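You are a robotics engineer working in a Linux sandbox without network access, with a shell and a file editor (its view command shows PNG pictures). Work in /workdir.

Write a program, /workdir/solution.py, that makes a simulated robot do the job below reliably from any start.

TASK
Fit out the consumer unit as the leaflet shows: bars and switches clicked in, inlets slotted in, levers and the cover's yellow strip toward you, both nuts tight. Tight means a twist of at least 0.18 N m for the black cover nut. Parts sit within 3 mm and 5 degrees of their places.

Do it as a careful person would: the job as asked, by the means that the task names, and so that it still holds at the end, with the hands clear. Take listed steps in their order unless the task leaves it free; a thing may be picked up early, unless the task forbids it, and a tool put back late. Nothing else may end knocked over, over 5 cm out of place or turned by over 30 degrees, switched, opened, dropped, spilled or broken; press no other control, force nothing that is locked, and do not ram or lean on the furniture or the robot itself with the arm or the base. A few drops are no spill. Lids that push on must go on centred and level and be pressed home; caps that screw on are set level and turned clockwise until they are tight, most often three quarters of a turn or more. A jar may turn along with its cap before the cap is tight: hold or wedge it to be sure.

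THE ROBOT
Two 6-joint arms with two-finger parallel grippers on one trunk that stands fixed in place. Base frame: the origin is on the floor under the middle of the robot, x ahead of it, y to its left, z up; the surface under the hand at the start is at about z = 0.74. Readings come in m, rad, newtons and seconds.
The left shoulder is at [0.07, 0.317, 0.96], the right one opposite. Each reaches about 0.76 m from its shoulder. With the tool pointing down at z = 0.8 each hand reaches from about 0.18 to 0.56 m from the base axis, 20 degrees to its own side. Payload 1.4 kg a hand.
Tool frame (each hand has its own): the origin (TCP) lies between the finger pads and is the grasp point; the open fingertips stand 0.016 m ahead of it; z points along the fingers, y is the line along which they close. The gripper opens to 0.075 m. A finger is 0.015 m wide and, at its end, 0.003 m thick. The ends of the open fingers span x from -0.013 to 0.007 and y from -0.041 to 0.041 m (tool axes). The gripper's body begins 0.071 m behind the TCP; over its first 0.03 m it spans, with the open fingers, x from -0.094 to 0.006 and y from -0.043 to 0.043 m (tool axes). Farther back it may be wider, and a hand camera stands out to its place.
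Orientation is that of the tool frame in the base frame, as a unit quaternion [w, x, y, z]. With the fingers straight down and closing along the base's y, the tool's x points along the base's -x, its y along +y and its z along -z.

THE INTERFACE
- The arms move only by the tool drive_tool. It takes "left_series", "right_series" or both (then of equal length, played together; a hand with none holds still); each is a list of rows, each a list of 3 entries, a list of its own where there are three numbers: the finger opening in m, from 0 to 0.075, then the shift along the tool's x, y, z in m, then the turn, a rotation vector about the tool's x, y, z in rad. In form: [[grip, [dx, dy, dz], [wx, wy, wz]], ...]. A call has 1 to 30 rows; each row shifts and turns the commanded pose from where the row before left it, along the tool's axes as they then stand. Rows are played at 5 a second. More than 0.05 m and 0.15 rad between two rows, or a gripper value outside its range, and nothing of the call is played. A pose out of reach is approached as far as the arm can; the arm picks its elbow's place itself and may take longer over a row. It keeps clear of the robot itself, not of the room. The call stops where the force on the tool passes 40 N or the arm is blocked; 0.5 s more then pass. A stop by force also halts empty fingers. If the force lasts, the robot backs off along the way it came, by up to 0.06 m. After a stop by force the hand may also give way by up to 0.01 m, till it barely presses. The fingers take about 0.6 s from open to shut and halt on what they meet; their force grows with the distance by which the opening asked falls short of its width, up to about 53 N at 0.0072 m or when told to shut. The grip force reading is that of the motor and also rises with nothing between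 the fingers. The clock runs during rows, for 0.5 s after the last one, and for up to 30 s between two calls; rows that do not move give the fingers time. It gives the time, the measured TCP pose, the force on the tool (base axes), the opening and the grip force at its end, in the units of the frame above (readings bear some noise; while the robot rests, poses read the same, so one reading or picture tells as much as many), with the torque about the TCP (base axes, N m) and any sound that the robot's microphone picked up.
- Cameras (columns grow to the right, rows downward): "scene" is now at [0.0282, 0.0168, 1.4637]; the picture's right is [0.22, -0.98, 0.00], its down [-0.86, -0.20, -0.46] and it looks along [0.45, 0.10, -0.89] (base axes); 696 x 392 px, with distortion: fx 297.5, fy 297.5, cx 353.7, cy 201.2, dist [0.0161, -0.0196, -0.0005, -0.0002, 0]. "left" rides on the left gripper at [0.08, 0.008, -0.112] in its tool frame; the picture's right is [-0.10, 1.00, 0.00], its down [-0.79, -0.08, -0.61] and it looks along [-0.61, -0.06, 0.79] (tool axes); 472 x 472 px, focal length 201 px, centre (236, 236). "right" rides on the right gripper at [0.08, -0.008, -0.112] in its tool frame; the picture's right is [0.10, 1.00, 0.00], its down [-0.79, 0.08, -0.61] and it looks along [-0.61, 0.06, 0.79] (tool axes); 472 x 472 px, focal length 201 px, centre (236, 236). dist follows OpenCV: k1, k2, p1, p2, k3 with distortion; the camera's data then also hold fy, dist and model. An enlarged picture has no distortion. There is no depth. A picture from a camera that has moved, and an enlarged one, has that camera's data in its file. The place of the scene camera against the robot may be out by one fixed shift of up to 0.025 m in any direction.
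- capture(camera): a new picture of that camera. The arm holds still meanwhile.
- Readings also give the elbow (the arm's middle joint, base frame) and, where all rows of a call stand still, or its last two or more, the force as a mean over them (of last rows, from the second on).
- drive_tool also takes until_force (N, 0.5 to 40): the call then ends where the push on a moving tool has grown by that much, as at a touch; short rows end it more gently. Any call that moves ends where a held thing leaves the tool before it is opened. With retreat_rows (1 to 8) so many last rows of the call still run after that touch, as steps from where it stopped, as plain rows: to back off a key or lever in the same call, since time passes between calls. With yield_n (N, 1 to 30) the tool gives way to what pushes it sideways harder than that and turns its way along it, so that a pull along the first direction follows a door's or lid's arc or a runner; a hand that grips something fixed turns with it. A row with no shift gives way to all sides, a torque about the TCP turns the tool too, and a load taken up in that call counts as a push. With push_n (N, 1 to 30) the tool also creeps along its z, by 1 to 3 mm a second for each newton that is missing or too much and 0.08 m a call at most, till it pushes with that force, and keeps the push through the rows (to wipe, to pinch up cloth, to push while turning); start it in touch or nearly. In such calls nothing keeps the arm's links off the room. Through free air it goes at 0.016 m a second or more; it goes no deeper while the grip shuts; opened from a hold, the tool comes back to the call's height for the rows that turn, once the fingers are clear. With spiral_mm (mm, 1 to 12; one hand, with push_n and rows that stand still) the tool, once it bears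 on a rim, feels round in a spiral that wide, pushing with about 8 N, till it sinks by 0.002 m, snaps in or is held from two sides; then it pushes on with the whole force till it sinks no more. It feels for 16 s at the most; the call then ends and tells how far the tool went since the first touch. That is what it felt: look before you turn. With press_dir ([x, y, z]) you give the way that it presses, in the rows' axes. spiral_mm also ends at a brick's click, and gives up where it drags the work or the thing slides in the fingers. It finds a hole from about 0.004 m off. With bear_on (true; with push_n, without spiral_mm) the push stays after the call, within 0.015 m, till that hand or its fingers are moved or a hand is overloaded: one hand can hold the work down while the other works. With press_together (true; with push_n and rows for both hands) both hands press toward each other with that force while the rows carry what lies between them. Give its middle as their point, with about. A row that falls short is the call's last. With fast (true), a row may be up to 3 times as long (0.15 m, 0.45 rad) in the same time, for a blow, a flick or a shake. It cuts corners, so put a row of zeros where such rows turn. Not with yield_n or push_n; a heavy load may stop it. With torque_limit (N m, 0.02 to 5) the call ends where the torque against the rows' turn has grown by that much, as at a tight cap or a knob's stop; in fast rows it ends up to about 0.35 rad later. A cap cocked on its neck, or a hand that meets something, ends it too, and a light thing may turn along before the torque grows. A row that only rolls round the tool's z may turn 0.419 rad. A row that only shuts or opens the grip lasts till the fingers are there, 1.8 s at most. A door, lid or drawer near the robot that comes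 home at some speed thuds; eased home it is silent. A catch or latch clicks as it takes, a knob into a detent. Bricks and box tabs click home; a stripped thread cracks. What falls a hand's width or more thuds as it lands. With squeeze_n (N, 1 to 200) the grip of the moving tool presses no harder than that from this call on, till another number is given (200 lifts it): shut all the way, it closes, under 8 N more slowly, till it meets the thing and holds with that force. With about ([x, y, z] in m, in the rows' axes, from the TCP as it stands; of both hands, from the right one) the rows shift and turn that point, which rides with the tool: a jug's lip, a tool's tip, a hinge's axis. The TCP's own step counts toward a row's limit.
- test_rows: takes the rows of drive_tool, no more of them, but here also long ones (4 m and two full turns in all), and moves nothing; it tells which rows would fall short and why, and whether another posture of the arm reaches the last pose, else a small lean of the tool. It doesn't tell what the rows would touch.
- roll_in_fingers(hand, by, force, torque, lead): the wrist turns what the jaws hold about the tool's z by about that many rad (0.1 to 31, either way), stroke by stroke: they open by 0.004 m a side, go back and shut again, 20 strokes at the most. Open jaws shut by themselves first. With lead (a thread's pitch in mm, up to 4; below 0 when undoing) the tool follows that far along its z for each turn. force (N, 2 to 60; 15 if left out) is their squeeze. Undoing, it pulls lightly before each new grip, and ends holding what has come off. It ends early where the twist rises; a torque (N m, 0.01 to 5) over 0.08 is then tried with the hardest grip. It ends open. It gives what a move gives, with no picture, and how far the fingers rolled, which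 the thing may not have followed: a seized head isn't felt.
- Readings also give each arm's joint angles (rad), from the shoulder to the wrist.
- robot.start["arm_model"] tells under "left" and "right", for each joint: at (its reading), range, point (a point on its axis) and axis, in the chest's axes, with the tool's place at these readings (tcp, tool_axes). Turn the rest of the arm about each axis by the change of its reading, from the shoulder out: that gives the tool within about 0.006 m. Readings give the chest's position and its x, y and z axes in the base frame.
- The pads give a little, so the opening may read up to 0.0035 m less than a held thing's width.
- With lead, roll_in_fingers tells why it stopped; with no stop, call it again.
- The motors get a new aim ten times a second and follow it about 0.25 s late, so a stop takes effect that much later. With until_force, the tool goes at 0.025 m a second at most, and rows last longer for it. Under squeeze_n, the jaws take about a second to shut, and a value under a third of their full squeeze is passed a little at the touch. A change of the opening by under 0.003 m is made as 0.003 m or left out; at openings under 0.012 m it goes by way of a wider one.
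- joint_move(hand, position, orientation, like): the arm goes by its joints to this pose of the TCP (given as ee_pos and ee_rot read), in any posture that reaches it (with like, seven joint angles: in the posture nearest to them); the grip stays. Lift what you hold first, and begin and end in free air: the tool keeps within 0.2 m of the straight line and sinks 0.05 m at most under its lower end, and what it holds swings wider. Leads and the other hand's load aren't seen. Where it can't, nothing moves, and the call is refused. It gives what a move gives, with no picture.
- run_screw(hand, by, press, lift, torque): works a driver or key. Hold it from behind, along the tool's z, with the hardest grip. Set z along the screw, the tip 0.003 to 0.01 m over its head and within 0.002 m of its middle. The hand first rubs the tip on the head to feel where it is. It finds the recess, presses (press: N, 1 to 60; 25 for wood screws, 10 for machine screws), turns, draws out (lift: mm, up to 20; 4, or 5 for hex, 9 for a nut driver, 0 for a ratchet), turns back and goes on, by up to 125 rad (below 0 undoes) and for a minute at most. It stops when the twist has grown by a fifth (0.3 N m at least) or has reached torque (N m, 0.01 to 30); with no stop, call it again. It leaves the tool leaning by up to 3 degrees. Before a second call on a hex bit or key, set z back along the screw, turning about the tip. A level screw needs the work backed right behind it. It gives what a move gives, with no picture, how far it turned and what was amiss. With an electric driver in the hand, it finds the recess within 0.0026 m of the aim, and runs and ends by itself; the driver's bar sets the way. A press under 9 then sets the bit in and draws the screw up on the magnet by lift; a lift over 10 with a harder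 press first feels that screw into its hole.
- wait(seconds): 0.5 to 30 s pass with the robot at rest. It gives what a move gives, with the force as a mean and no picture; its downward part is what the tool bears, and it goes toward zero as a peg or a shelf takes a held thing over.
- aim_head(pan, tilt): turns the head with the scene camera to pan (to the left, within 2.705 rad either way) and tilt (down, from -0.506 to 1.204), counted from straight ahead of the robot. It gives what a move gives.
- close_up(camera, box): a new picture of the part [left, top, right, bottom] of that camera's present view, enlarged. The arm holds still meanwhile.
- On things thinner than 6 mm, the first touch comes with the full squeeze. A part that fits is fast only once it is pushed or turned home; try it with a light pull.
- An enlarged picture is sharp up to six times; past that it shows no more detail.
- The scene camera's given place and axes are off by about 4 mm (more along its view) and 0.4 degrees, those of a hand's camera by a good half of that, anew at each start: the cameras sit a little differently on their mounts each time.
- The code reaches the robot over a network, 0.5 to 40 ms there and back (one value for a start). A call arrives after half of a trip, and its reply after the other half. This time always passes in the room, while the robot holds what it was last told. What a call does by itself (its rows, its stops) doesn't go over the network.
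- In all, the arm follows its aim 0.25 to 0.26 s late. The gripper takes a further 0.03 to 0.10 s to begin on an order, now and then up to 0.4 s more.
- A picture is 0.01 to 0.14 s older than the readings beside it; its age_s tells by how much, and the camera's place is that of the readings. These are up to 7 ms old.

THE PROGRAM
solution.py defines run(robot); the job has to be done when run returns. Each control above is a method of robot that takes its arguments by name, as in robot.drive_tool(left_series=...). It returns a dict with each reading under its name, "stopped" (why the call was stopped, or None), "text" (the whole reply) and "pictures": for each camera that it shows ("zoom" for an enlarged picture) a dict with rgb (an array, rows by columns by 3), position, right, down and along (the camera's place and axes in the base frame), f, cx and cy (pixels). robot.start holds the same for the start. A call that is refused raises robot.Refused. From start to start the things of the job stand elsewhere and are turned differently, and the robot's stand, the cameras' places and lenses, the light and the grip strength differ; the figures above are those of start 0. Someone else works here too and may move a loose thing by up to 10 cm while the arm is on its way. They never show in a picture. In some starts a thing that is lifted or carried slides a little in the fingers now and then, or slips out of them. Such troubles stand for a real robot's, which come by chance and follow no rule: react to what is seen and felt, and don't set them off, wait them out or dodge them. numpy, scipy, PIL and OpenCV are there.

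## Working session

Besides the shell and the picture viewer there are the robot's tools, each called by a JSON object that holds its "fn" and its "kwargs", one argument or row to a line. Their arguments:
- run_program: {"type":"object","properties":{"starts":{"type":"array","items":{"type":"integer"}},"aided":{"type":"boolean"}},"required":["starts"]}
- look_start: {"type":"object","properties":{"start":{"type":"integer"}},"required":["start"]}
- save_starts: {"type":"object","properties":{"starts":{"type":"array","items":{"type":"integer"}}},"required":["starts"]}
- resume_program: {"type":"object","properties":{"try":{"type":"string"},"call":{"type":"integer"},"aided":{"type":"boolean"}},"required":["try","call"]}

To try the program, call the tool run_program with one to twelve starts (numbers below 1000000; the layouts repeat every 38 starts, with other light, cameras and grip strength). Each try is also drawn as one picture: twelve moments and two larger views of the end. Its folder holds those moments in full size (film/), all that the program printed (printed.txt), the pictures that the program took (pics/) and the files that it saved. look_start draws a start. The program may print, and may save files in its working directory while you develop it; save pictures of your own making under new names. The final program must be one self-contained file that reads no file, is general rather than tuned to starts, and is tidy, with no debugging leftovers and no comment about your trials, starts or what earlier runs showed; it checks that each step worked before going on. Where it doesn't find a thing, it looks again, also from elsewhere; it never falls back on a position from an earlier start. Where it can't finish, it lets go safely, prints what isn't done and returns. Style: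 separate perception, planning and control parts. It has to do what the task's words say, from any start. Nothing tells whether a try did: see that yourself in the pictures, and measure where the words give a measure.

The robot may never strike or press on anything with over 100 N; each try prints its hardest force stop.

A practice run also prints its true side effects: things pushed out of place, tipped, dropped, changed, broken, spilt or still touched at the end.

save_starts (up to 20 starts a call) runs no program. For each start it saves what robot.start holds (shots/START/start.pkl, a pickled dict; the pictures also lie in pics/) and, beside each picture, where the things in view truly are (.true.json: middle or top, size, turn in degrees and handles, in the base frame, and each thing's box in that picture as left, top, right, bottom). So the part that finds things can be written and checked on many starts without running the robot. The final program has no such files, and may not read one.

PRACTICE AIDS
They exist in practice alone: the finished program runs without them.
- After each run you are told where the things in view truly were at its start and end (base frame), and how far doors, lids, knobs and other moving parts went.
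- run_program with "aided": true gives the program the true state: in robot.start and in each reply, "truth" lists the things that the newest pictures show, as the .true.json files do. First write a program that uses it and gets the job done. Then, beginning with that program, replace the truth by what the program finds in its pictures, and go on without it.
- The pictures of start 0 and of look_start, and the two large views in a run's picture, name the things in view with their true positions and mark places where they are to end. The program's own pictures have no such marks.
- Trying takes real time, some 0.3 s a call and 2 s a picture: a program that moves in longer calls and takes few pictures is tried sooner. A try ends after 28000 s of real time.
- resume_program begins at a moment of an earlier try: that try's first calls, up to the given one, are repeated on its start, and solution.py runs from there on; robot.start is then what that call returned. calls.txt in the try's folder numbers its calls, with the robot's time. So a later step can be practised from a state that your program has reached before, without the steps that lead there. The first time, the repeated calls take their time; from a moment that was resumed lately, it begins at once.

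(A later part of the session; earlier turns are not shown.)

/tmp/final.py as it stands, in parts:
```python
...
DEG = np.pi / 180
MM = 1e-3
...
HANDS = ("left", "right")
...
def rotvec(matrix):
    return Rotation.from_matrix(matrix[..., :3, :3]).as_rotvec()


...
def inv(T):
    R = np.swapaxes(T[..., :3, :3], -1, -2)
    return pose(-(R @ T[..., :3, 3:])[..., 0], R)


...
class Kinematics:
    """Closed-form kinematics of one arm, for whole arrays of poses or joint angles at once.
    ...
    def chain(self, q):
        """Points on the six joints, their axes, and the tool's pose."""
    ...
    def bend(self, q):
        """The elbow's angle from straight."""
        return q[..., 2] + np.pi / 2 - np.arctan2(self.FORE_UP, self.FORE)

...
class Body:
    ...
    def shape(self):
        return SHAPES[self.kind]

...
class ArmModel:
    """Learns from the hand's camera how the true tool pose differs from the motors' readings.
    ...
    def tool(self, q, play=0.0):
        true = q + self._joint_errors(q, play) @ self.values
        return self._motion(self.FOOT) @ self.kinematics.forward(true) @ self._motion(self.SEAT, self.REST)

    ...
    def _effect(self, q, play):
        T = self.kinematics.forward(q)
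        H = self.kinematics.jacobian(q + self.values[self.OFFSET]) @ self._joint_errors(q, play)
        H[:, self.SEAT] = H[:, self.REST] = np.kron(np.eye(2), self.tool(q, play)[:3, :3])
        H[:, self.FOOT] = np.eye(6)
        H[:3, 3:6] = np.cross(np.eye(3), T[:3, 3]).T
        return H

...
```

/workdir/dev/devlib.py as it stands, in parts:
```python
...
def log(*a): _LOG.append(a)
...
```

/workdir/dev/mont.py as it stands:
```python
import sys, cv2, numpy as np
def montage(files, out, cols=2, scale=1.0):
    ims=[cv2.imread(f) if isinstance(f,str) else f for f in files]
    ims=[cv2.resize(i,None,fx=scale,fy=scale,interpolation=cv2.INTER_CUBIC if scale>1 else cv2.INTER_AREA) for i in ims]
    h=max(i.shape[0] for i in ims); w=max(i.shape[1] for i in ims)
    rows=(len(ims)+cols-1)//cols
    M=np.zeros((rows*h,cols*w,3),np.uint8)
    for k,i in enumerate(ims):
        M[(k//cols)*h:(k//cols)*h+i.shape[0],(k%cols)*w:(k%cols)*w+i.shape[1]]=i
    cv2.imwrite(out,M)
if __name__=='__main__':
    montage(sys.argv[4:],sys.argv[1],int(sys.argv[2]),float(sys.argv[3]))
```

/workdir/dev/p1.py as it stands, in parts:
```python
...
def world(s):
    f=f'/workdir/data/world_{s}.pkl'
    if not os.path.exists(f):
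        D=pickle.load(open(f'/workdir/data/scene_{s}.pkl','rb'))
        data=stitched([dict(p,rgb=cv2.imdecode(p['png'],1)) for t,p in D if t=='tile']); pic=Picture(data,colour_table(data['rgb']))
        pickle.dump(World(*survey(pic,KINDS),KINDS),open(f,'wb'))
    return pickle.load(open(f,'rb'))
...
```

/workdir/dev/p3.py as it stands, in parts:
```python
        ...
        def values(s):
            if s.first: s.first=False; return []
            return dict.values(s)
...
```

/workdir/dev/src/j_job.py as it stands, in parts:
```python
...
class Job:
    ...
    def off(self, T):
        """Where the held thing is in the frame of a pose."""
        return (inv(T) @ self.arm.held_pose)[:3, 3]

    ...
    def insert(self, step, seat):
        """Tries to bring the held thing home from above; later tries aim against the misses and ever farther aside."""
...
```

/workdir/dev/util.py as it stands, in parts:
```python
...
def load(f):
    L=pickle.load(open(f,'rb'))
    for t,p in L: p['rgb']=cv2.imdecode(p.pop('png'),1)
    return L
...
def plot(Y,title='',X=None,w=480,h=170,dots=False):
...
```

```bash
cd /workdir/dev && grep -n "def plot" -A22 util.py && cat > an17.py <<'E'
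# residual of the hand model (fitted on near looks only) against reach
exec(open('/workdir/dev/off.py').read())
d0=pickle.load(open('/workdir/shots/0/start.pkl','rb'))
KIN={h:Kinematics(h,d0['arm_model'][h],np.array(d0['chest position'])) for h in HANDS}
def residuals(L,h):
    K=KIN[h]; looks=[l for l in L if l[0]=='look' and l[1]==h]
    m=ArmModel(K); n=36
    near_=[l for l in looks if K.bend(l[2])>1.05]
    W=1/np.r_[[1*MM]*3,[0.003]*3]
    def res(l): T=m.tool(l[2],l[3]); return np.r_[(l[5]-T)[:3,3],rotvec(l[5]@inv(T))]
    for it in range(3):
        H=np.vstack([m._effect(l[2],l[3])[:,:n]*W[:,None] for l in near_]); r=np.concatenate([res(l)*W for l in near_])
        w=1/(1+(r/3)**2) if it else np.ones(len(r))
        P=np.diag(1/np.maximum(m.SPREAD[:n],1e-7)**2)
        m.values[:n]+=np.linalg.solve((H.T*w)@H+P,(H.T*w)@r-P@(m.values-m.USUAL)[:n])
    return [(l[2],l[5],res(l),l[8]) for l in looks],m.values.copy()
out={}
for f in sorted(glob.glob('/workdir/runs/0[34]*/log.pkl')):
    name=f.split('/')[3]
    if int(name[:3])<36: continue
    L=pickle.load(open(f,'rb'))
    for h in HANDS:
        if sum(l[0]=='look' and l[1]==h for l in L)>25: out[name,h]=residuals(L,h)
pickle.dump(out,open('/workdir/data/resid.pkl','wb')); print(len(out))
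E
time python3 an17.py
```

```text
49:def plot(Y,title='',X=None,w=480,h=170,dots=False):
50-    Y=np.array(Y,float).reshape(len(Y),-1); X=np.arange(len(Y)) if X is None else np.array(X)
51-    im=np.full((h,w,3),255,np.uint8); lo,hi=np.nanmin(Y),np.nanmax(Y)+1e-9
52-    py=lambda y:int(h-8-(y-lo)/(hi-lo)*(h-22)); px=lambda x:int(36+(x-X.min())/(np.ptp(X)+1e-9)*(w-44))
53-    st=10**np.floor(np.log10((hi-lo)/3)); st*=1 if (hi-lo)/st<8 else 2 if (hi-lo)/st<16 else 5
54-    for y in np.arange(np.ceil(lo/st)*st,hi,st): cv2.line(im,(34,py(y)),(w,py(y)),(215,215,215)); cv2.putText(im,'%g'%round(y,6),(0,py(y)+4),0,.35,(0,0,0))
55-    for k in range(Y.shape[1]):
56-        P=[(px(x),py(y)) for x,y in zip(X,Y[:,k]) if np.isfinite(y)]
57-        if dots: [cv2.circle(im,p,2,COLS[k%6],-1) for p in P]
58-        else: cv2.polylines(im,[np.array(P)],False,COLS[k%6],1,cv2.LINE_AA)
59-    cv2.putText(im,title+' x[%.3g..%.3g]'%(X.min(),X.max()),(40,11),0,.4,(0,0,0)); return im
128
real	0m31.013s
user	0m30.966s
sys	0m0.036s
```

```bash
cd /workdir/dev && cat > an18.py <<'E'
exec(open('/workdir/dev/off.py').read())
sys.path.insert(0,'/workdir/dev'); from util import plot
d0=pickle.load(open('/workdir/shots/0/start.pkl','rb'))
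KIN={h:Kinematics(h,d0['arm_model'][h],np.array(d0['chest position'])) for h in HANDS}
R=pickle.load(open('/workdir/data/resid.pkl','rb'))
rows=[]
for lay,h in ((29,'left'),(14,'left'),(34,'left'),(10,'right'),(5,'left'),(13,'left')):
    D=[x for (n,hh),(r,v) in R.items() if hh==h and int(n.split('start')[1])%38==lay for x in r]
    q=np.array([x[0] for x in D]); e=np.array([x[2] for x in D]); K=KIN[h]; pts,_,T=K.chain(q)
    tcp=T[:,:3,3]
    feats={'bend':K.bend(q),'tcp-sh':np.linalg.norm(tcp-K.root,axis=1),'tcp-sh xy':np.linalg.norm((tcp-K.root)[:,:2],axis=1)}
    ims=[plot(e[:,:3]/MM,'%d%s %s'%(lay,h[0],k),X,dots=True) for k,X in feats.items()]+[plot(e[:,3:]/DEG,'rot bend',feats['bend'],dots=True)]
    rows.append(np.hstack(ims))
cv2.imwrite('/tmp/m.png',np.vstack(rows))
E
python3 an18.py
```

```text
(no output)
```

View /tmp/m.png

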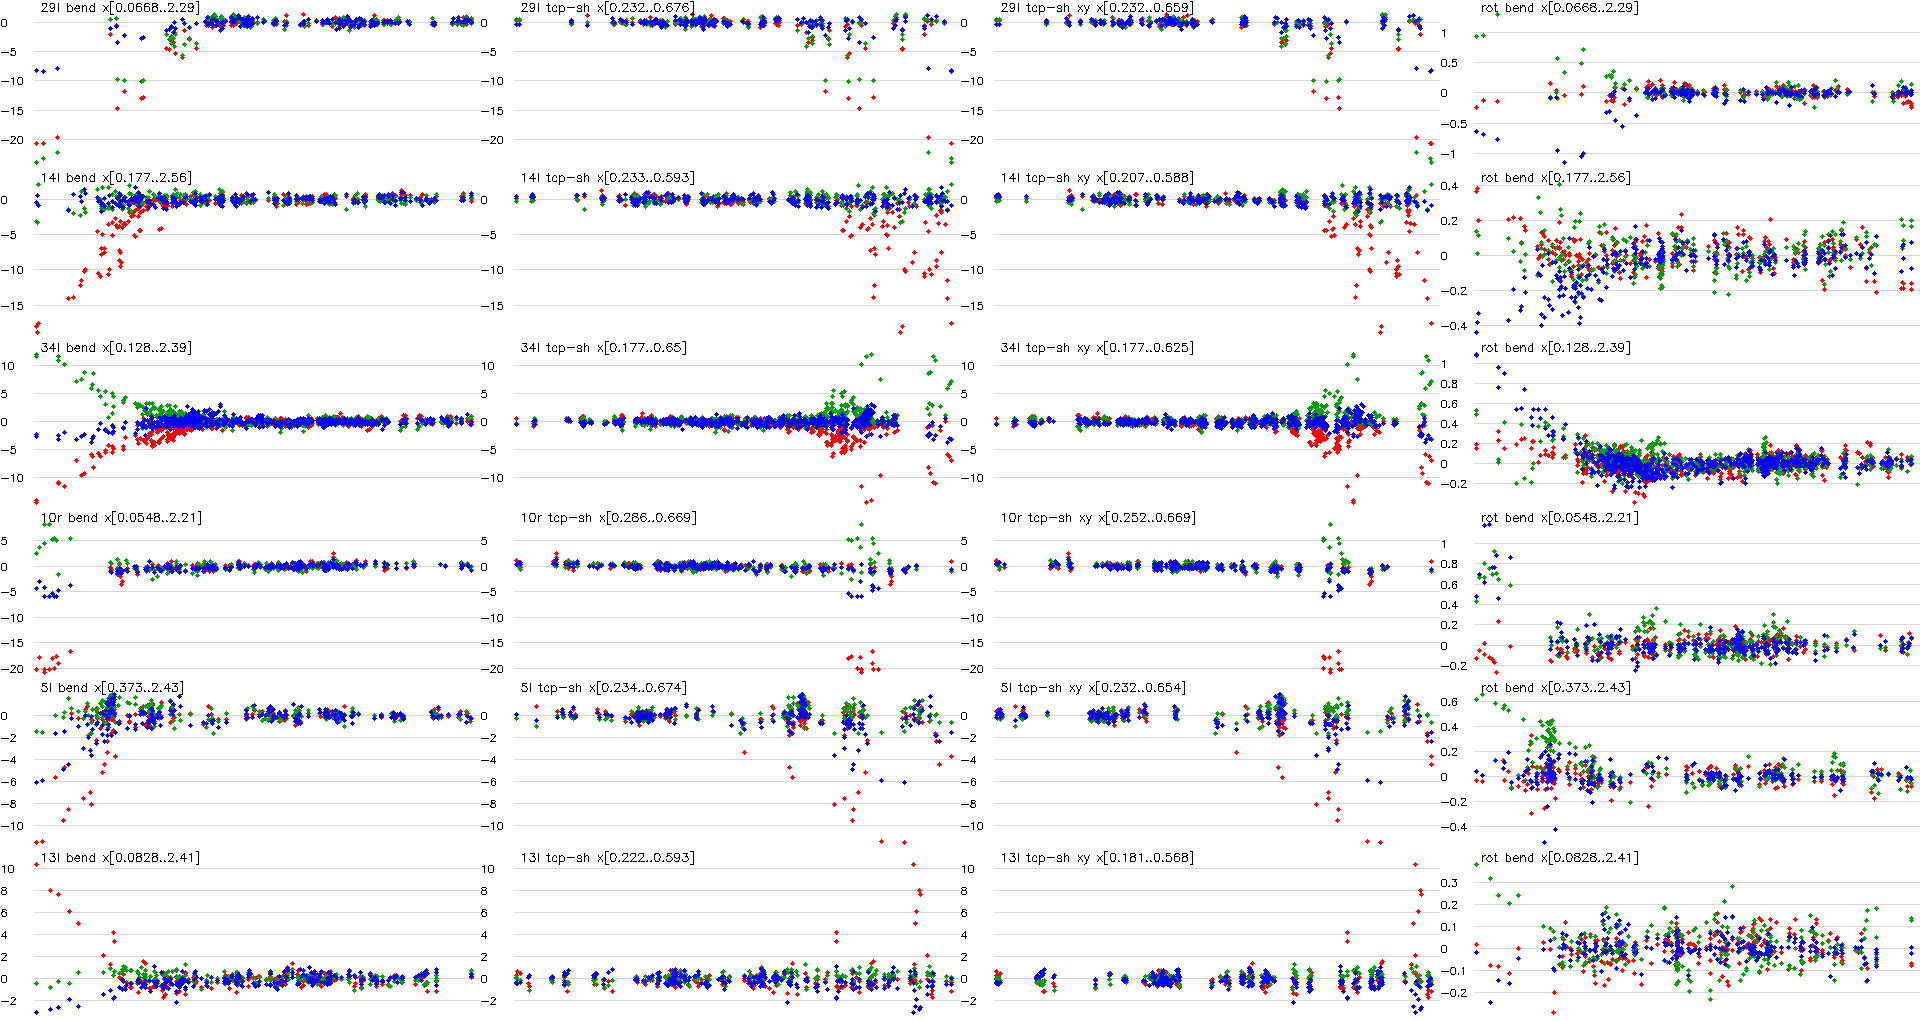

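```bash
cd /workdir/dev && cat > an19.py <<'E'
exec(open('/workdir/dev/off.py').read())
d0=pickle.load(open('/workdir/shots/0/start.pkl','rb'))
KIN={h:Kinematics(h,d0['arm_model'][h],np.array(d0['chest position'])) for h in HANDS}
R=pickle.load(open('/workdir/data/resid.pkl','rb'))
f='/workdir/data/trunks.pkl'
if not os.path.exists(f):
    TR={}
    for n in {n for n,h in R}:
        k=min(int(x.split('/')[-1][:-4]) for x in glob.glob('/workdir/runs/%s/ck/*.pkl'%n) or ['/0.pkl'])
        if k:
            try:
                class U(pickle.Unpickler):
                    def persistent_load(s,i): return None if i=='robot' else globals()[i]
                TR[n]=U(gzip.open('/workdir/runs/%s/ck/%d.pkl'%(n,k))).load()[0].world.trunk.T[:3,3]
            except Exception as e: print(n,e)
    pickle.dump(TR,open(f,'wb'))
TR=pickle.load(open(f,'rb'))
np.set_printoptions(precision=0,formatter={'float':lambda x:'%4.0f'%x})
for (n,h),(r,v) in sorted(R.items(),key=lambda x:(int(x[0][0].split('start')[1])%38,x[0][1])):
    K=KIN[h]; far=[x for x in r if K.bend(x[0])<0.4]
    if far:
        e=np.mean([x[2] for x in far],0); q=np.mean([x[0] for x in far],0)
        eff=v[:3]+np.cross(v[3:6],K.root)-TR.get(n,np.nan)
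        print('%2d'%(int(n.split('start')[1])%38),h[0],n[:3],'n%2d sw%5.2f b%.2f'%(len(far),q[0],K.bend(q)),'res',e*1e3,'foot',eff*1e3,v[3:5]*1e3,'off',np.r_[v[5]+v[6],v[7:12]]*1e3)
E
python3 an19.py
```

```text
 1 r 044 n 6 sw 0.51 b0.31 res [  -2   -1   -1    2    0   -1] foot [   9   -0   -2] [  -1  -10] off [ -11    7   -6   40   33  -39]
 2 l 037 n 6 sw-0.30 b0.26 res [  -6    3   -5   -1    6    5] foot [  12    3   -2] [   1  -27] off [   0   22   -0   41  -18   -6]
 2 l 040 n 5 sw-0.52 b0.22 res [  -5    3   -4    1    9    4] foot [  12    3   -2] [   2  -27] off [  -1   22    2   40  -18   -7]
 2 r 037 n 3 sw 0.21 b0.28 res [   1   -2   -1    1   -0   -2] foot [  -7    3    1] [  -0  -14] off [   7    3    9  -41  -33   34]
 2 r 040 n 2 sw 0.21 b0.34 res [  -0    0   -1    1    2    1] foot [  -8    3   -0] [  -1  -14] off [   5    3    3  -38  -33   27]
 3 l 044 n 5 sw-0.45 b0.32 res [   1    0   -1   -1   -1   -1] foot [  -7    1   -1] [   4   -4] off [  -6   -3   -6  -33   15  -45]
 4 l 044 n 7 sw-0.44 b0.29 res [  -0   -0   -1   -1    1   -2] foot [  -8    2    2] [   2  -13] off [   6    7    2  -42  -20   11]
 4 r 044 n 8 sw 0.43 b0.34 res [  -0   -1   -1   -2    0   -2] foot [  -8    1    3] [  -1  -20] off [  -0   14    4  -46    1    2]
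 5 l 041 n 1 sw-0.37 b0.37 res [ -12   -1   -6   -1   11    1] foot [  -5  -23   -3] [   3  -26] off [  -6   12   10   69  -35  -52]
 5 r 045 n 4 sw 0.32 b0.14 res [  -3   -1   -2   -1    4   -1] foot [   7    2   -1] [  -1  -16] off [  10    4   11    3  -21  -18]
 6 l 042 n 2 sw-0.54 b0.39 res [  -1    0    0    0    1    0] foot [  -7    1    2] [   2  -16] off [   2    7    9  -43    5   -8]
 7 l 037 n 1 sw-0.50 b0.32 res [  -1   -0   -1    1    0   -0] foot [  -6    3    2] [  -1  -14] off [  -4    2   13  -48    7  -11]
 7 l 039 n 4 sw-0.44 b0.33 res [  -0    0   -1   -0   -1   -0] foot [  -7    2    2] [  -1  -14] off [  -4    1   12  -50    6  -11]
 7 r 037 n10 sw 0.28 b0.34 res [  -0   -1    0    1   -4   -0] foot [  -1    1    3] [  -4  -21] off [  -4   11   15  -21    7   21]
 7 r 039 n 9 sw 0.44 b0.22 res [   1   -0   -0    1    1    0] foot [  -0    0    1] [  -5  -22] off [  -2   10   18  -23    8   16]
 8 l 040 n 2 sw-0.60 b0.38 res [  -4    2   -2    2    5   -1] foot [  17    3   -1] [  -2  -17] off [  -4    5   14   49   -2  -22]
 9 l 041 n 2 sw-0.58 b0.39 res [  -0   -1   -2   -1    2   -3] foot [ -16   -1    1] [   8  -20] off [  20    5    9  -61  -35   29]
 9 l 045 n 1 sw-0.56 b0.38 res [   0    0   -3    0    4   -1] foot [ -11    1    1] [   8  -20] off [  10    6    9  -61  -36   30]
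10 l 045 n 3 sw-0.63 b0.32 res [  -2    1   -2    2    1    0] foot [  12    1   -0] [  -1  -13] off [ -19    3   12   16   31    9]
10 r 045 n10 sw 0.40 b0.13 res [ -19    5   -5   -1   12   14] foot [  14    3   -3] [   2  -16] off [  -8    8    7   55   -2  -29]
11 l 041 n 2 sw-0.45 b0.37 res [   0    1   -1    2    1    1] foot [  -1    3   -1] [   0   -9] off [  -6   -8   11  -18    3  -37]
11 l 045 n 2 sw-0.14 b0.40 res [  -0    0   -0    1    0    0] foot [  -1    3   -1] [   1  -10] off [  -3   -4    6  -19    3  -34]
12 l 040 n 3 sw-0.52 b0.34 res [   6   -2   -6   -1    5   -2] foot [ -18    4    3] [  -1  -15] off [   6    1   10  -90  -20  -14]
12 r 040 n 6 sw 0.47 b0.32 res [  -1   -1   -0    1   -1   -1] foot [  10    0   -1] [  -1   -9] off [  -3    7   -4   27   34  -65]
13 l 041 n 2 sw-0.84 b0.21 res [   7   -1   -2   -2    5   -4] foot [ -17    1    1] [   5   -9] off [  15   -4    8  -80  -31   40]
13 l 042 n 3 sw-0.85 b0.20 res [   8   -0   -3   -0    5   -1] foot [ -11    1    1] [   5  -10] off [   1   -3    5  -79  -31   36]
14 l 041 n 3 sw-0.14 b0.25 res [ -17   -1    0    5    1   -5] foot [  22    2   -5] [  -3   -6] off [  -4   -7    4   84    1   16]
14 l 045 n 2 sw-0.31 b0.26 res [ -16   -2   -1    5    2   -7] foot [  21    1   -6] [  -2   -5] off [  -0   -8    2   87   -0   24]
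15 r 040 n 5 sw 0.50 b0.33 res [   0   -1    0   -0   -0    0] foot [   7   -4   -3] [  -2   -7] off [   3   -4    4   20    9   78]
16 l 042 n 2 sw-0.33 b0.32 res [  -0    0    0    1   -0   -1] foot [   5    1   -2] [  -0  -21] off [  -6    9    5   10   12    6]
16 l 045 n 3 sw-0.23 b0.31 res [  -0   -0   -0    0   -0   -0] foot [   5    0   -1] [  -0  -20] off [  -4   12    5   10   11   -1]
17 r 042 n 2 sw 0.77 b0.32 res [  -1   -0   -0    0    1    1] foot [  10   -1   -3] [  -0  -18] off [   9    6    7   28  -20   53]
17 r 045 n 2 sw 0.77 b0.37 res [  -0   -1   -0   -1   -0   -0] foot [  12   -2   -3] [  -1  -18] off [  16   10    3   26  -20   50]
18 l 037 n10 sw-0.48 b0.22 res [   1    1   -1   -0   -1    1] foot [  -5  -16    0] [   0  -12] off [   1    6    3  -27   12  -35]
18 l 039 n10 sw-0.49 b0.19 res [   1    1   -1   -0   -1    2] foot [  -1    3   -1] [  -0  -13] off [ -11   -2    2  -23   11  -36]
18 l 040 n 8 sw-0.30 b0.25 res [   0    1   -1    1   -1    2] foot [  -6    1   -1] [   0  -12] off [   2    2    5  -27   12  -34]
18 r 037 n16 sw 0.24 b0.27 res [  -0    0    0   -1   -1   -1] foot [   5  -17   -1] [   4  -11] off [  16    7   -4    5  -33   19]
18 r 038 n 1 sw 0.11 b0.37 res [  -0    1    0   -0   -0   -0] foot [   4  -16   -0] [   3   -8] off [  13    2   -1    3  -32   17]
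18 r 039 n16 sw 0.22 b0.30 res [  -0   -0   -0   -1   -1   -2] foot [   1    2    0] [   3   -9] off [   4    8    1    2  -33   20]
18 r 040 n16 sw 0.25 b0.28 res [  -0   -0   -0   -0   -0   -0] foot [   4    1   -1] [   4  -11] off [  17    9   -4    5  -33   19]
20 l 043 n 4 sw-0.40 b0.29 res [   1    2   -3    2    2    1] foot [ -10   -0    2] [   3  -21] off [  -3    6   14  -63    6   20]
20 r 043 n 6 sw 0.42 b0.32 res [   0   -1    0    1   -1    0] foot [   2    4    1] [   2   -5] off [   6    2    5   -3  -28  -53]
21 l 037 n 8 sw-0.30 b0.26 res [  -6   -1   -3    0    4    1] foot [  10    1   -0] [   2  -16] off [   0    8    9   31    2  -16]
21 l 042 n 4 sw-0.01 b0.33 res [  -4   -1   -3    0    3    2] foot [  12    2   -1] [   2  -16] off [  -5    6    9   33    2  -11]
21 l 043 n 5 sw-0.11 b0.34 res [  -4   -1   -2    1    2    1] foot [  12    2   -1] [   3  -15] off [  -5    4   12   32    2  -11]
21 r 042 n 1 sw 0.74 b0.40 res [  -0   -0   -1    1   -2   -1] foot [   6   -1    0] [  -1   -5] off [  -8    4    2   17   20   -7]
21 r 043 n 1 sw 0.74 b0.35 res [  -1   -1   -0   -1   -1    1] foot [   6   -1    0] [  -1   -5] off [  -7    2    5   15   19   -7]
22 r 040 n 2 sw 0.71 b0.38 res [  -0    0    0    2   -1    1] foot [   2    1   -0] [  -1  -14] off [   7    2    3   -5  -20   39]
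23 l 042 n 7 sw-0.51 b0.24 res [  -2    2   -1   -1    0    3] foot [  10    2   -2] [  -0  -12] off [  -5    2    4   26    2  -29]
23 r 042 n 4 sw 0.41 b0.28 res [   4   -5   -5    2    3   -6] foot [ -11    2    2] [  -1  -15] off [  -3    6    9  -61    6  -38]
24 l 040 n 1 sw-0.52 b0.38 res [  -1   -0   -0    0    2    2] foot [ -10   -0    1] [   2  -10] off [ -12    2    1  -47   39    0]
25 l 042 n 4 sw-0.41 b0.25 res [  -1   -0    0   -0   -1    1] foot [   3    1   -1] [   4  -14] off [  12    6    2   12  -28   30]
26 l 037 n 7 sw-0.57 b0.23 res [  -0    3   -1   -2    0    4] foot [   7    0   -1] [   1  -25] off [   2   10    9   16    5  -11]
26 l 043 n 7 sw-0.57 b0.24 res [  -1    3   -2   -2    1    3] foot [  -8   43   -1] [   1  -24] off [   9   12    9   16    5  -11]
26 l 048 n 4 sw-0.57 b0.19 res [  -1    4   -2   -1    1    5] foot [   8    1   -1] [   1  -24] off [  -2   14   11   16    5   -5]
26 r 037 n 5 sw 0.19 b0.38 res [   0   -0    0    0    1    0] foot [   6   -0   -2] [  -1  -10] off [   0   -3    2   17    6   18]
26 r 043 n 5 sw 0.14 b0.27 res [  -1   -0   -0    0    2   -0] foot [  -6   42   -2] [  -2  -11] off [   7    2   -1   15    6   18]
26 r 048 n 4 sw 0.14 b0.31 res [  -1   -0   -0    0    1   -0] foot [   4    1   -2] [  -2  -10] off [  -5   -2    4   15    6   16]
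27 r 043 n 2 sw 0.49 b0.37 res [  -1   -0   -0    0    1   -1] foot [   4    0   -2] [  -2  -23] off [   4   16   -1   14    1   25]
28 l 043 n 1 sw-0.60 b0.38 res [   0    0   -0   -1    0    2] foot [  -3    2   -1] [   1  -18] off [   7    5    4  -20  -29   38]
28 r 043 n 4 sw 0.41 b0.26 res [   0   -0   -0   -1   -2    0] foot [  -4    2    0] [   2  -10] off [   9    4    2  -25  -25   16]
29 l 043 n 3 sw-0.06 b0.12 res [ -20  -23   -8   -3   19  -12] foot [  22    1   -4] [   4  -20] off [  -8    6    8   75    3   21]
30 l 037 n 2 sw-0.14 b0.35 res [  -1   -0   -1    0    2    0] foot [  -8    3    0] [   2   -9] off [   6    3   -4  -30  -11  -30]
30 r 037 n 1 sw 0.48 b0.34 res [  -0    0   -0   -2    3    1] foot [   9   -1   -2] [  -2   -6] off [   0   -3    4   22    5   56]
30 r 043 n 1 sw 0.48 b0.33 res [  -1   -1   -1   -1    2    1] foot [   8   -1   -1] [  -2   -6] off [  -6   -7    9   20    5   57]
31 l 039 n 3 sw-0.56 b0.30 res [   0    1   -1    0    0   -1] foot [  -9   -0    1] [   1  -11] off [ -10    1    5  -54   22   15]
31 l 043 n 2 sw-0.57 b0.25 res [   2    1   -2    0    1    2] foot [  -7   -1    1] [   2  -11] off [ -13   -0    5  -55   22   15]
31 r 039 n17 sw 0.31 b0.25 res [  -1   -2   -1   -1    1   -1] foot [   5    4   -0] [  -0   -8] off [   4    9   -1   16  -23  -44]
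31 r 043 n16 sw 0.31 b0.26 res [  -1   -1   -1   -1    1   -1] foot [   5    3   -1] [   1   -8] off [   2    5   -1   19  -23  -47]
33 l 039 n 7 sw-0.50 b0.30 res [  -0    0   -0   -1   -0   -1] foot [  -3    4   -0] [   2  -19] off [   3    6    8  -26  -19  -24]
33 l 044 n 9 sw-0.50 b0.34 res [  -0   -0   -0   -1   -1   -1] foot [  -2    4   -0] [   2  -20] off [   4    6    7  -25  -18  -23]
33 r 039 n11 sw 0.51 b0.27 res [   1    0   -0   -1   -0   -0] foot [   1   -3   -1] [  -2   -6] off [ -11   -2    7   -4   31   62]
33 r 044 n14 sw 0.45 b0.21 res [   1   -1    0   -1   -1   -0] foot [   2   -3    0] [  -1   -6] off [ -10   -1    4   -5   31   58]
34 l 044 n 7 sw-0.48 b0.27 res [ -11   10   -3    4    4   15] foot [  20   -1   -3] [  -4  -11] off [   0   -2    8   71   11   12]
34 l 045 n 1 sw-0.52 b0.24 res [ -11   11   -2    4    0   13] foot [  18   -1   -4] [  -4  -11] off [   3   -3    8   72   12   13]
34 r 039 n 3 sw 0.68 b0.31 res [   1   -2   -1   -1   -0    1] foot [   3   -0   -1] [  -2   -9] off [   1   -0    3   -0   24  -28]
34 r 044 n 4 sw 0.67 b0.33 res [  -1   -1   -1   -1    1    0] foot [   1    0   -1] [  -1  -11] off [  -7    5    2    0   25  -28]
34 r 045 n 3 sw 0.67 b0.30 res [  -0   -1   -0   -0   -1   -1] foot [   1    0   -2] [  -2  -11] off [  -4    2   -1    3   26  -26]
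35 l 039 n 4 sw-0.67 b0.32 res [   1   -0    0    2   -2   -1] foot [  -4   -1   -2] [   2  -10] off [   6   -6    7  -23   -6   50]
36 l 039 n 2 sw-0.71 b0.34 res [   0    1   -0   -0   -2   -0] foot [   0    4   -2] [   2  -11] off [  12   -3    5   -3  -24  -58]
36 l 041 n 5 sw-0.71 b0.31 res [  -0   -0    0   -2   -2   -1] foot [   1    5   -1] [   2  -12] off [   3    1    3   -6  -24  -54]
36 r 039 n 5 sw 0.27 b0.15 res [  -3   -3   -2   -2    1    1] foot [  10    2   -1] [  -1  -17] off [  11   11    4   18   -2  -78]
37 r 044 n 5 sw 0.47 b0.28 res [  -1   -1   -1   -1   -0   -0] foot [   9  -25   -0] [   1  -12] off [   2    5   10   14   -0  -13]
```

```bash
cd /workdir/dev && cat > an20.py <<'E'
# which shape g(bend, swing) explains the far residuals best (one 6-vector per basis, per run+hand)
exec(open('/workdir/dev/off.py').read())
d0=pickle.load(open('/workdir/shots/0/start.pkl','rb'))
KIN={h:Kinematics(h,d0['arm_model'][h],np.array(d0['chest position'])) for h in HANDS}
R=pickle.load(open('/workdir/data/resid.pkl','rb'))
def fit(r,K,gs,sd):
    r=[x for x in r if K.bend(x[0])<1.05]
    W=1/np.r_[[1*MM]*3,[0.004]*3]; H=[];y=[]
    for q,T,e,_ in r:
        A=np.eye(6); A[:3,3:]=np.cross(np.eye(3),T[:3,3]-K.root).T
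        H.append(np.hstack([A*g for g in gs(K.bend(q),q)])*W[:,None]); y.append(e*W)
    H=np.vstack(H); y=np.concatenate(y); P=np.diag(1/np.resize(sd,H.shape[1])**2)
    v=np.linalg.solve(H.T@H+P,H.T@y); left=np.linalg.norm(((y-H@v).reshape(-1,6))[:,:3],axis=1)
    return v,left,r
sd=np.array([12,3,3,3,10,15])*1e-3
big=[k for k,(r,v) in R.items() if sum(np.linalg.norm(x[2][:3])>5*MM and KIN[k[1]].bend(x[0])<.9 for x in r)>=2]
ramp=lambda b,b0:max(0,1-b/b0)
opts={'none':lambda b,q:[0]}
for b0 in (.6,.75,.9,1.0):
    opts['%.2f'%b0]=lambda b,q,b0=b0:[ramp(b,b0)]
    opts['%.2f cos'%b0]=lambda b,q,b0=b0:[ramp(b,b0*max(np.cos(q[0]),.05))]
opts['1.0,.55']=lambda b,q:[ramp(b,1.),ramp(b,.55)]
opts['.9,.5']=lambda b,q:[ramp(b,.9),ramp(b,.5)]
opts['1.05,.6 cos']=lambda b,q:[ramp(b,k*max(np.cos(q[0]),.05)) for k in (1.05,.6)]
for name,gs in opts.items():
    e=np.concatenate([fit(R[k][0],KIN[k[1]],gs,sd)[1] for k in big]); print('%-12s rms %.2f p95 %.2f max %.1f'%(name,np.sqrt((e**2).mean()),np.percentile(e,95),e.max()))
np.set_printoptions(formatter={'float':lambda x:'%5.1f'%x})
for k in big:
    best=min(((np.mean(fit(R[k][0],KIN[k[1]],lambda b,q:[ramp(b,b0)],sd)[1]**2),b0) for b0 in np.arange(.3,1.2,.05)))
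    v,left,r=fit(R[k][0],KIN[k[1]],lambda b,q:[ramp(b,best[1])],sd); print(k,'b0 %.2f'%best[1],v*1e3,'rms %.1f max %.1f'%(np.sqrt(best[0]),left.max()))
np.set_printoptions(formatter={'float':lambda x:'%5.2f'%x})
for x in R['045_start86','right'][0]:
    if KIN['right'].bend(x[0])<.62: print(x[0],(x[2]*1e3).round().astype(int),x[3])
E
python3 an20.py
```

```text
none         rms 3.66 p95 7.14 max 32.7
0.60         rms 1.99 p95 3.80 max 16.8
0.60 cos     rms 2.06 p95 4.03 max 16.8
0.75         rms 1.82 p95 3.63 max 14.6
0.75 cos     rms 1.75 p95 3.62 max 8.4
0.90         rms 1.88 p95 3.53 max 14.7
0.90 cos     rms 1.55 p95 2.81 max 8.2
1.00         rms 2.01 p95 3.94 max 15.3
1.00 cos     rms 1.57 p95 2.77 max 9.5
1.0,.55      rms 1.41 p95 2.67 max 10.0
.9,.5        rms 1.43 p95 2.65 max 12.5
1.05,.6 cos  rms 1.22 p95 2.29 max 6.0
('037_start21', 'left') b0 0.45 [-12.6  -1.5  -1.6  -0.9  10.6  -1.6] rms 1.5 max 4.0
('037_start26', 'left') b0 0.30 [ -5.1   3.3  -3.2  -0.6   4.3  14.2] rms 1.2 max 3.5
('037_start29', 'left') b0 0.95 [-18.4  -9.9   2.6  -3.0  18.7 -10.7] rms 4.3 max 14.1
('037_start78', 'left') b0 0.55 [-11.4   0.3  -2.4  -3.2  14.1  10.6] rms 1.1 max 3.2
('039_start31', 'right') b0 0.65 [ -2.8  -1.7  -0.5  -1.8   1.0  -3.0] rms 1.2 max 2.8
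('039_start34', 'left') b0 0.95 [-11.5   4.4   1.5   2.1   7.2   9.7] rms 1.5 max 5.6
('039_start36', 'right') b0 0.30 [ -6.4  -4.1  -1.6  -2.2   3.0  -1.9] rms 0.9 max 2.1
('040_start116', 'left') b0 0.50 [-10.0   1.2  -0.1   0.8  15.3   8.3] rms 1.0 max 1.8
('040_start84', 'left') b0 0.65 [ -9.6   2.2   2.5  -0.4  18.5   3.2] rms 1.3 max 3.9
('040_start88', 'left') b0 0.80 [ 10.8  -3.7  -2.4  -0.6  12.7   1.4] rms 1.3 max 3.4
('041_start43', 'left') b0 0.75 [-20.5  -5.0   1.7  -1.7  25.6   9.4] rms 2.0 max 4.9
('041_start51', 'left') b0 0.60 [ 13.0   1.1  -1.6  -0.9   7.0  -4.2] rms 1.1 max 1.9
('041_start52', 'left') b0 0.80 [-22.4   0.8   1.7   3.4   1.6  -4.1] rms 2.1 max 4.4
('042_start59', 'left') b0 0.45 [-12.3  -2.5  -2.2  -0.9  13.1  -1.1] rms 1.0 max 2.3
('042_start61', 'left') b0 0.35 [ -7.6   1.6  -1.4   0.4   4.7  10.9] rms 1.3 max 2.6
('042_start61', 'right') b0 0.45 [  6.7  -2.6  -4.3   0.6  12.4 -18.8] rms 1.3 max 2.4
('042_start63', 'right') b0 0.80 [-13.3  -2.2   1.7   1.8   3.1  -0.6] rms 1.0 max 2.3
('042_start89', 'left') b0 0.60 [ 13.1   0.8  -1.6  -0.3   7.6  -2.2] rms 1.1 max 2.6
('043_start59', 'left') b0 0.45 [-15.1  -2.8  -1.6  -0.9  13.1  -2.2] rms 1.0 max 3.3
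('043_start64', 'left') b0 0.30 [ -5.8   2.8  -3.3  -0.6   7.7  15.3] rms 0.9 max 1.7
('043_start67', 'left') b0 0.50 [-21.5 -13.4   1.8  -2.4  19.6 -23.3] rms 3.0 max 5.8
('043_start69', 'right') b0 0.55 [ -3.0  -0.9  -1.5  -2.1   1.3  -2.9] rms 1.1 max 3.3
('044_start72', 'left') b0 0.90 [-17.5   3.5   0.8   3.7   6.8  17.4] rms 1.6 max 6.7
('044_start79', 'right') b0 0.80 [ -7.2  -1.8   0.8  -2.2   5.5  -7.4] rms 1.1 max 2.5
('045_start110', 'left') b0 0.95 [-16.1   2.5   1.7   3.5   7.7  15.4] rms 1.3 max 3.9
('045_start81', 'left') b0 0.75 [-12.4  -2.4   0.5  -3.5  16.9  14.9] rms 1.8 max 5.0
('045_start86', 'right') b0 0.50 [-19.1  -2.2   1.4  -1.7  15.0  17.0] rms 2.2 max 6.3
('045_start90', 'left') b0 0.80 [-23.0   0.0   0.0   4.2   1.7  -7.3] rms 1.9 max 4.5
('048_start105', 'left') b0 0.95 [-27.0  -1.5   0.1   0.0   5.7 -39.2] rms 2.0 max 3.0
[ 1.22  1.18 -0.72  1.37 -0.51 -0.96] [0 0 0 0 1 1] None
[ 1.22  1.30 -0.73  1.25 -0.52 -0.95] [-1  0 -1 -1  0  3] None
[ 1.22  1.20 -0.79  1.41 -0.52 -0.96] [ 0  0  0  0 -1  1] neutral bar
[ 0.40  1.27 -1.20  1.21  0.38 -0.97] [-18   5  -5  -2  12  13] inlet
[ 0.39  1.33 -1.23  1.18  0.37 -0.95] [-21   8  -6  -2  14  21] inlet
[ 0.41  1.30 -1.10  1.06  0.37 -0.96] [-17   5  -4   0  10  15] inlet
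[ 0.39  1.33 -1.21  1.16  0.36 -0.96] [-20   8  -6  -2  13  21] inlet
[ 0.40  1.32 -1.16  1.09  0.35 -0.97] [-19  -2  -5   4  11   8] inlet
[ 0.41  1.33 -1.18  1.16  0.34 -0.96] [-20   5  -6  -3  16  13] inlet
[ 0.41  1.36 -1.24  1.13  0.36 -0.97] [-20   4  -4   0  12  11] inlet
[ 0.40  1.35 -1.26  1.20  0.34 -0.96] [-18   4  -3  -1  12  12] inlet
[ 0.41  1.39 -1.28  1.13  0.31 -0.96] [-20   3  -4  -2   7   8] inlet
[ 0.41  1.29 -1.17  1.18  0.33 -0.96] [-18   5  -6  -5  12  15] None
[ 1.32  1.20 -0.86  1.00 -0.49 -1.84] [ 0  1  0 -2 -2 -1] None
[ 1.31  1.30 -0.82  0.87 -0.48 -1.83] [-1  0 -1 -2 -1  0] None
[ 1.30  1.22 -0.90  1.04 -0.49 -1.84] [-1  0 -1 -3  0  1] leakage switch
[ 0.80  1.05 -0.85  0.72  0.29 -0.37] [-3 -1 -1 -1  1  1] None
[ 0.78  1.06 -0.85  0.74  0.29 -0.38] [-4 -1 -2 -1  1  2] breaker
[ 0.56  0.95 -0.73  1.23  0.08 -0.87] [-1 -1 -1 -1  0 -1] cover
[ 0.55  0.94 -0.72  1.22  0.08 -0.87] [-1 -1  1  1  5  1] None
```

```bash
cd /workdir/dev && ls src && wc -l src/* && cat src/f_track.py
```

```text
a_geom.py
b_shapes.py
c_models.py
d_vision.py
e_detect.py
f_track.py
g_world.py
h_plan.py
i_arm.py
j_job.py
   182 src/a_geom.py
   112 src/b_shapes.py
   118 src/c_models.py
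   279 src/d_vision.py
   291 src/e_detect.py
   109 src/f_track.py
    96 src/g_world.py
   515 src/h_plan.py
   291 src/i_arm.py
   585 src/j_job.py
  2578 total


# ======================================================================================
# Perception: where a hand truly is
# ======================================================================================


class ArmModel:
    """Learns from the hand's camera how the true tool pose differs from the motors' readings.

    A Kalman filter holds six values each for: the place of the arm's foot, the joints' offsets,
    their sag, their play, the play taken up by weight, the tool's seat, and a rest that is
    only valid near the present posture.
    """
    FOOT, OFFSET, SEAT, REST = (slice(k, k + 6) for k in (0, 6, 30, 36))
    USUAL = 1e-3 * np.ravel([[0, 0, 0, 0, -10, 0], [0] * 6, [0, 0.6, -0.5, 8, 6, 1], [-2.8, -0.7, 0, -0.4, -0.8, -0.8],
                             [0, 0, 0, 1.5, 2, 1.3], [0] * 6, [0] * 6])
    SPREAD = 1e-3 * np.ravel([[25, 25, 6, 5, 12, 8], [15, 15, 15, 55, 50, 40], [0, 1, 1.5, 4, 5, 3], [0.7] * 6,
                              [0, 0, 0, 1.5, 1.5, 2], [1.5, 1.5, 1.5, 5, 5, 5], [0.8, 0.8, 0.7, 2.5, 2.5, 2.5]])
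    HALF_PLAY = 0.003

    def __init__(self, kinematics):
        self.kinematics = kinematics
        self.values, self.covariance = self.USUAL.copy(), np.diag(self.SPREAD ** 2)

    def _motion(self, *parts):
        twist = sum(self.values[part] for part in parts)
        return pose(twist[:3], rot(twist[3:]))

    def _joint_errors(self, q, play):
        """The matrix that turns the filter's values into errors of the joint angles."""
        load = self.kinematics.weight_torques(q)
        factors = (0, 1, load, play, np.tanh(load / 0.08), 0, 0)
        return np.hstack([np.eye(6) * factor for factor in factors])

    def tool(self, q, play=0.0):
        true = q + self._joint_errors(q, play) @ self.values
        return self._motion(self.FOOT) @ self.kinematics.forward(true) @ self._motion(self.SEAT, self.REST)

    def rough_chain(self, q):
        """Joints' points and axes and the tool's pose for many readings, without sag and play."""
        points, axes, T = self.kinematics.chain(q + self.values[self.OFFSET])
        foot = self._motion(self.FOOT)
        return apply(foot, points), axes, foot @ T @ self._motion(self.SEAT, self.REST)

    def rough_joints(self, T):
        """Readings for many tool poses, without sag and play, and their room to the limits."""
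        plain = inv(self._motion(self.FOOT)) @ T @ inv(self._motion(self.SEAT, self.REST))
        return self.kinematics.inverse(plain, self.values[self.OFFSET])

    def joints(self, T, play=0.0):
        q, _ = self.rough_joints(T)
        return q + self.values[self.OFFSET] - self._joint_errors(q, play) @ self.values

    def moved(self, change):
        """Forgets the local rest as the joints move away."""
        keep = np.ones(42)
        keep[self.REST] = np.exp(-0.15 - np.linalg.norm(change) / 0.7)
        self.values *= keep
        self.covariance = self.covariance * np.outer(keep, keep) + np.diag((1 - keep ** 2) * self.SPREAD ** 2)

    def _effect(self, q, play):
        T = self.kinematics.forward(q)
        H = self.kinematics.jacobian(q + self.values[self.OFFSET]) @ self._joint_errors(q, play)
        H[:, self.SEAT] = H[:, self.REST] = np.kron(np.eye(2), self.tool(q, play)[:3, :3])
        H[:, self.FOOT] = np.eye(6)
        H[:3, 3:6] = np.cross(np.eye(3), T[:3, 3]).T
        return H

    def _widened(self, slip):
        """The covariance, if the arm is taken to have slipped so many times beyond what is usual."""
        return self.covariance + np.diag(slip * np.r_[[0] * 36, [0.005] * 3, [0.012] * 3]) ** 2

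    def doubt(self, q, play=0.0, slip=0):
        """A root of the covariance of the tool's shift and turn."""
        H = self._effect(q, play)
        return np.linalg.cholesky(H @ self._widened(slip) @ H.T)

    def learn(self, q, play, T, left, slip=0):
        """Takes in that the tool was seen at T; `left` is the covariance left, in units of the doubt."""
        self.covariance = self._widened(slip)
        root = self.doubt(q, play)
        gain = np.linalg.solve(root, self._effect(q, play) @ self.covariance).T
        for _ in range(3):
            now = self.tool(q, play)
            self.values += gain @ np.linalg.solve(root, np.r_[T[:3, 3] - now[:3, 3], rotvec(T @ inv(now))])
        self.covariance += gain @ (left - np.eye(6)) @ gain.T


def align_roughly(picture, freedom, world, carried):
    """Moves a badly known camera until the picture shows wood where the table is bare."""
    grid = np.mgrid[4:picture.size[0]:14, 4:picture.size[1]:14].reshape(2, -1).T.astype(float)
    scenery = Scenery(picture, carried + world.bodies)
    solid, depth, _ = scenery.cast(grid)
    on_things = scenery.body[solid] >= len(carried)
    things = apply(picture.T, picture.rays(grid[on_things]) * depth[on_things, None])
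    wood = picture.on_level(grid[solid < 0], TABLE_Z)
    wood = wood[world.inside_table(wood) > 0][::2]
    random = np.random.default_rng(0)
    mean, covariance = np.zeros(6), np.eye(6)
    for _ in range(6):
        amounts = random.multivariate_normal(mean, covariance, 1000)
        twists = amounts @ freedom.basis.T
        moved = (np.vstack([things, wood]) - freedom.pivot - twists[:, None, :3]) @ rot(twists[:, 3:]) + freedom.pivot
        wooden = picture.classes_at(picture.project(moved)) == WOODEN
        score = wooden[:, len(things):].sum(1) - wooden[:, :len(things)].sum(1) - 0.3 * (amounts ** 2).sum(1)
        best = amounts[np.argsort(-score)[:50]]
        mean, covariance = best.mean(0), np.cov(best.T)
    freedom.move(best[0])
```

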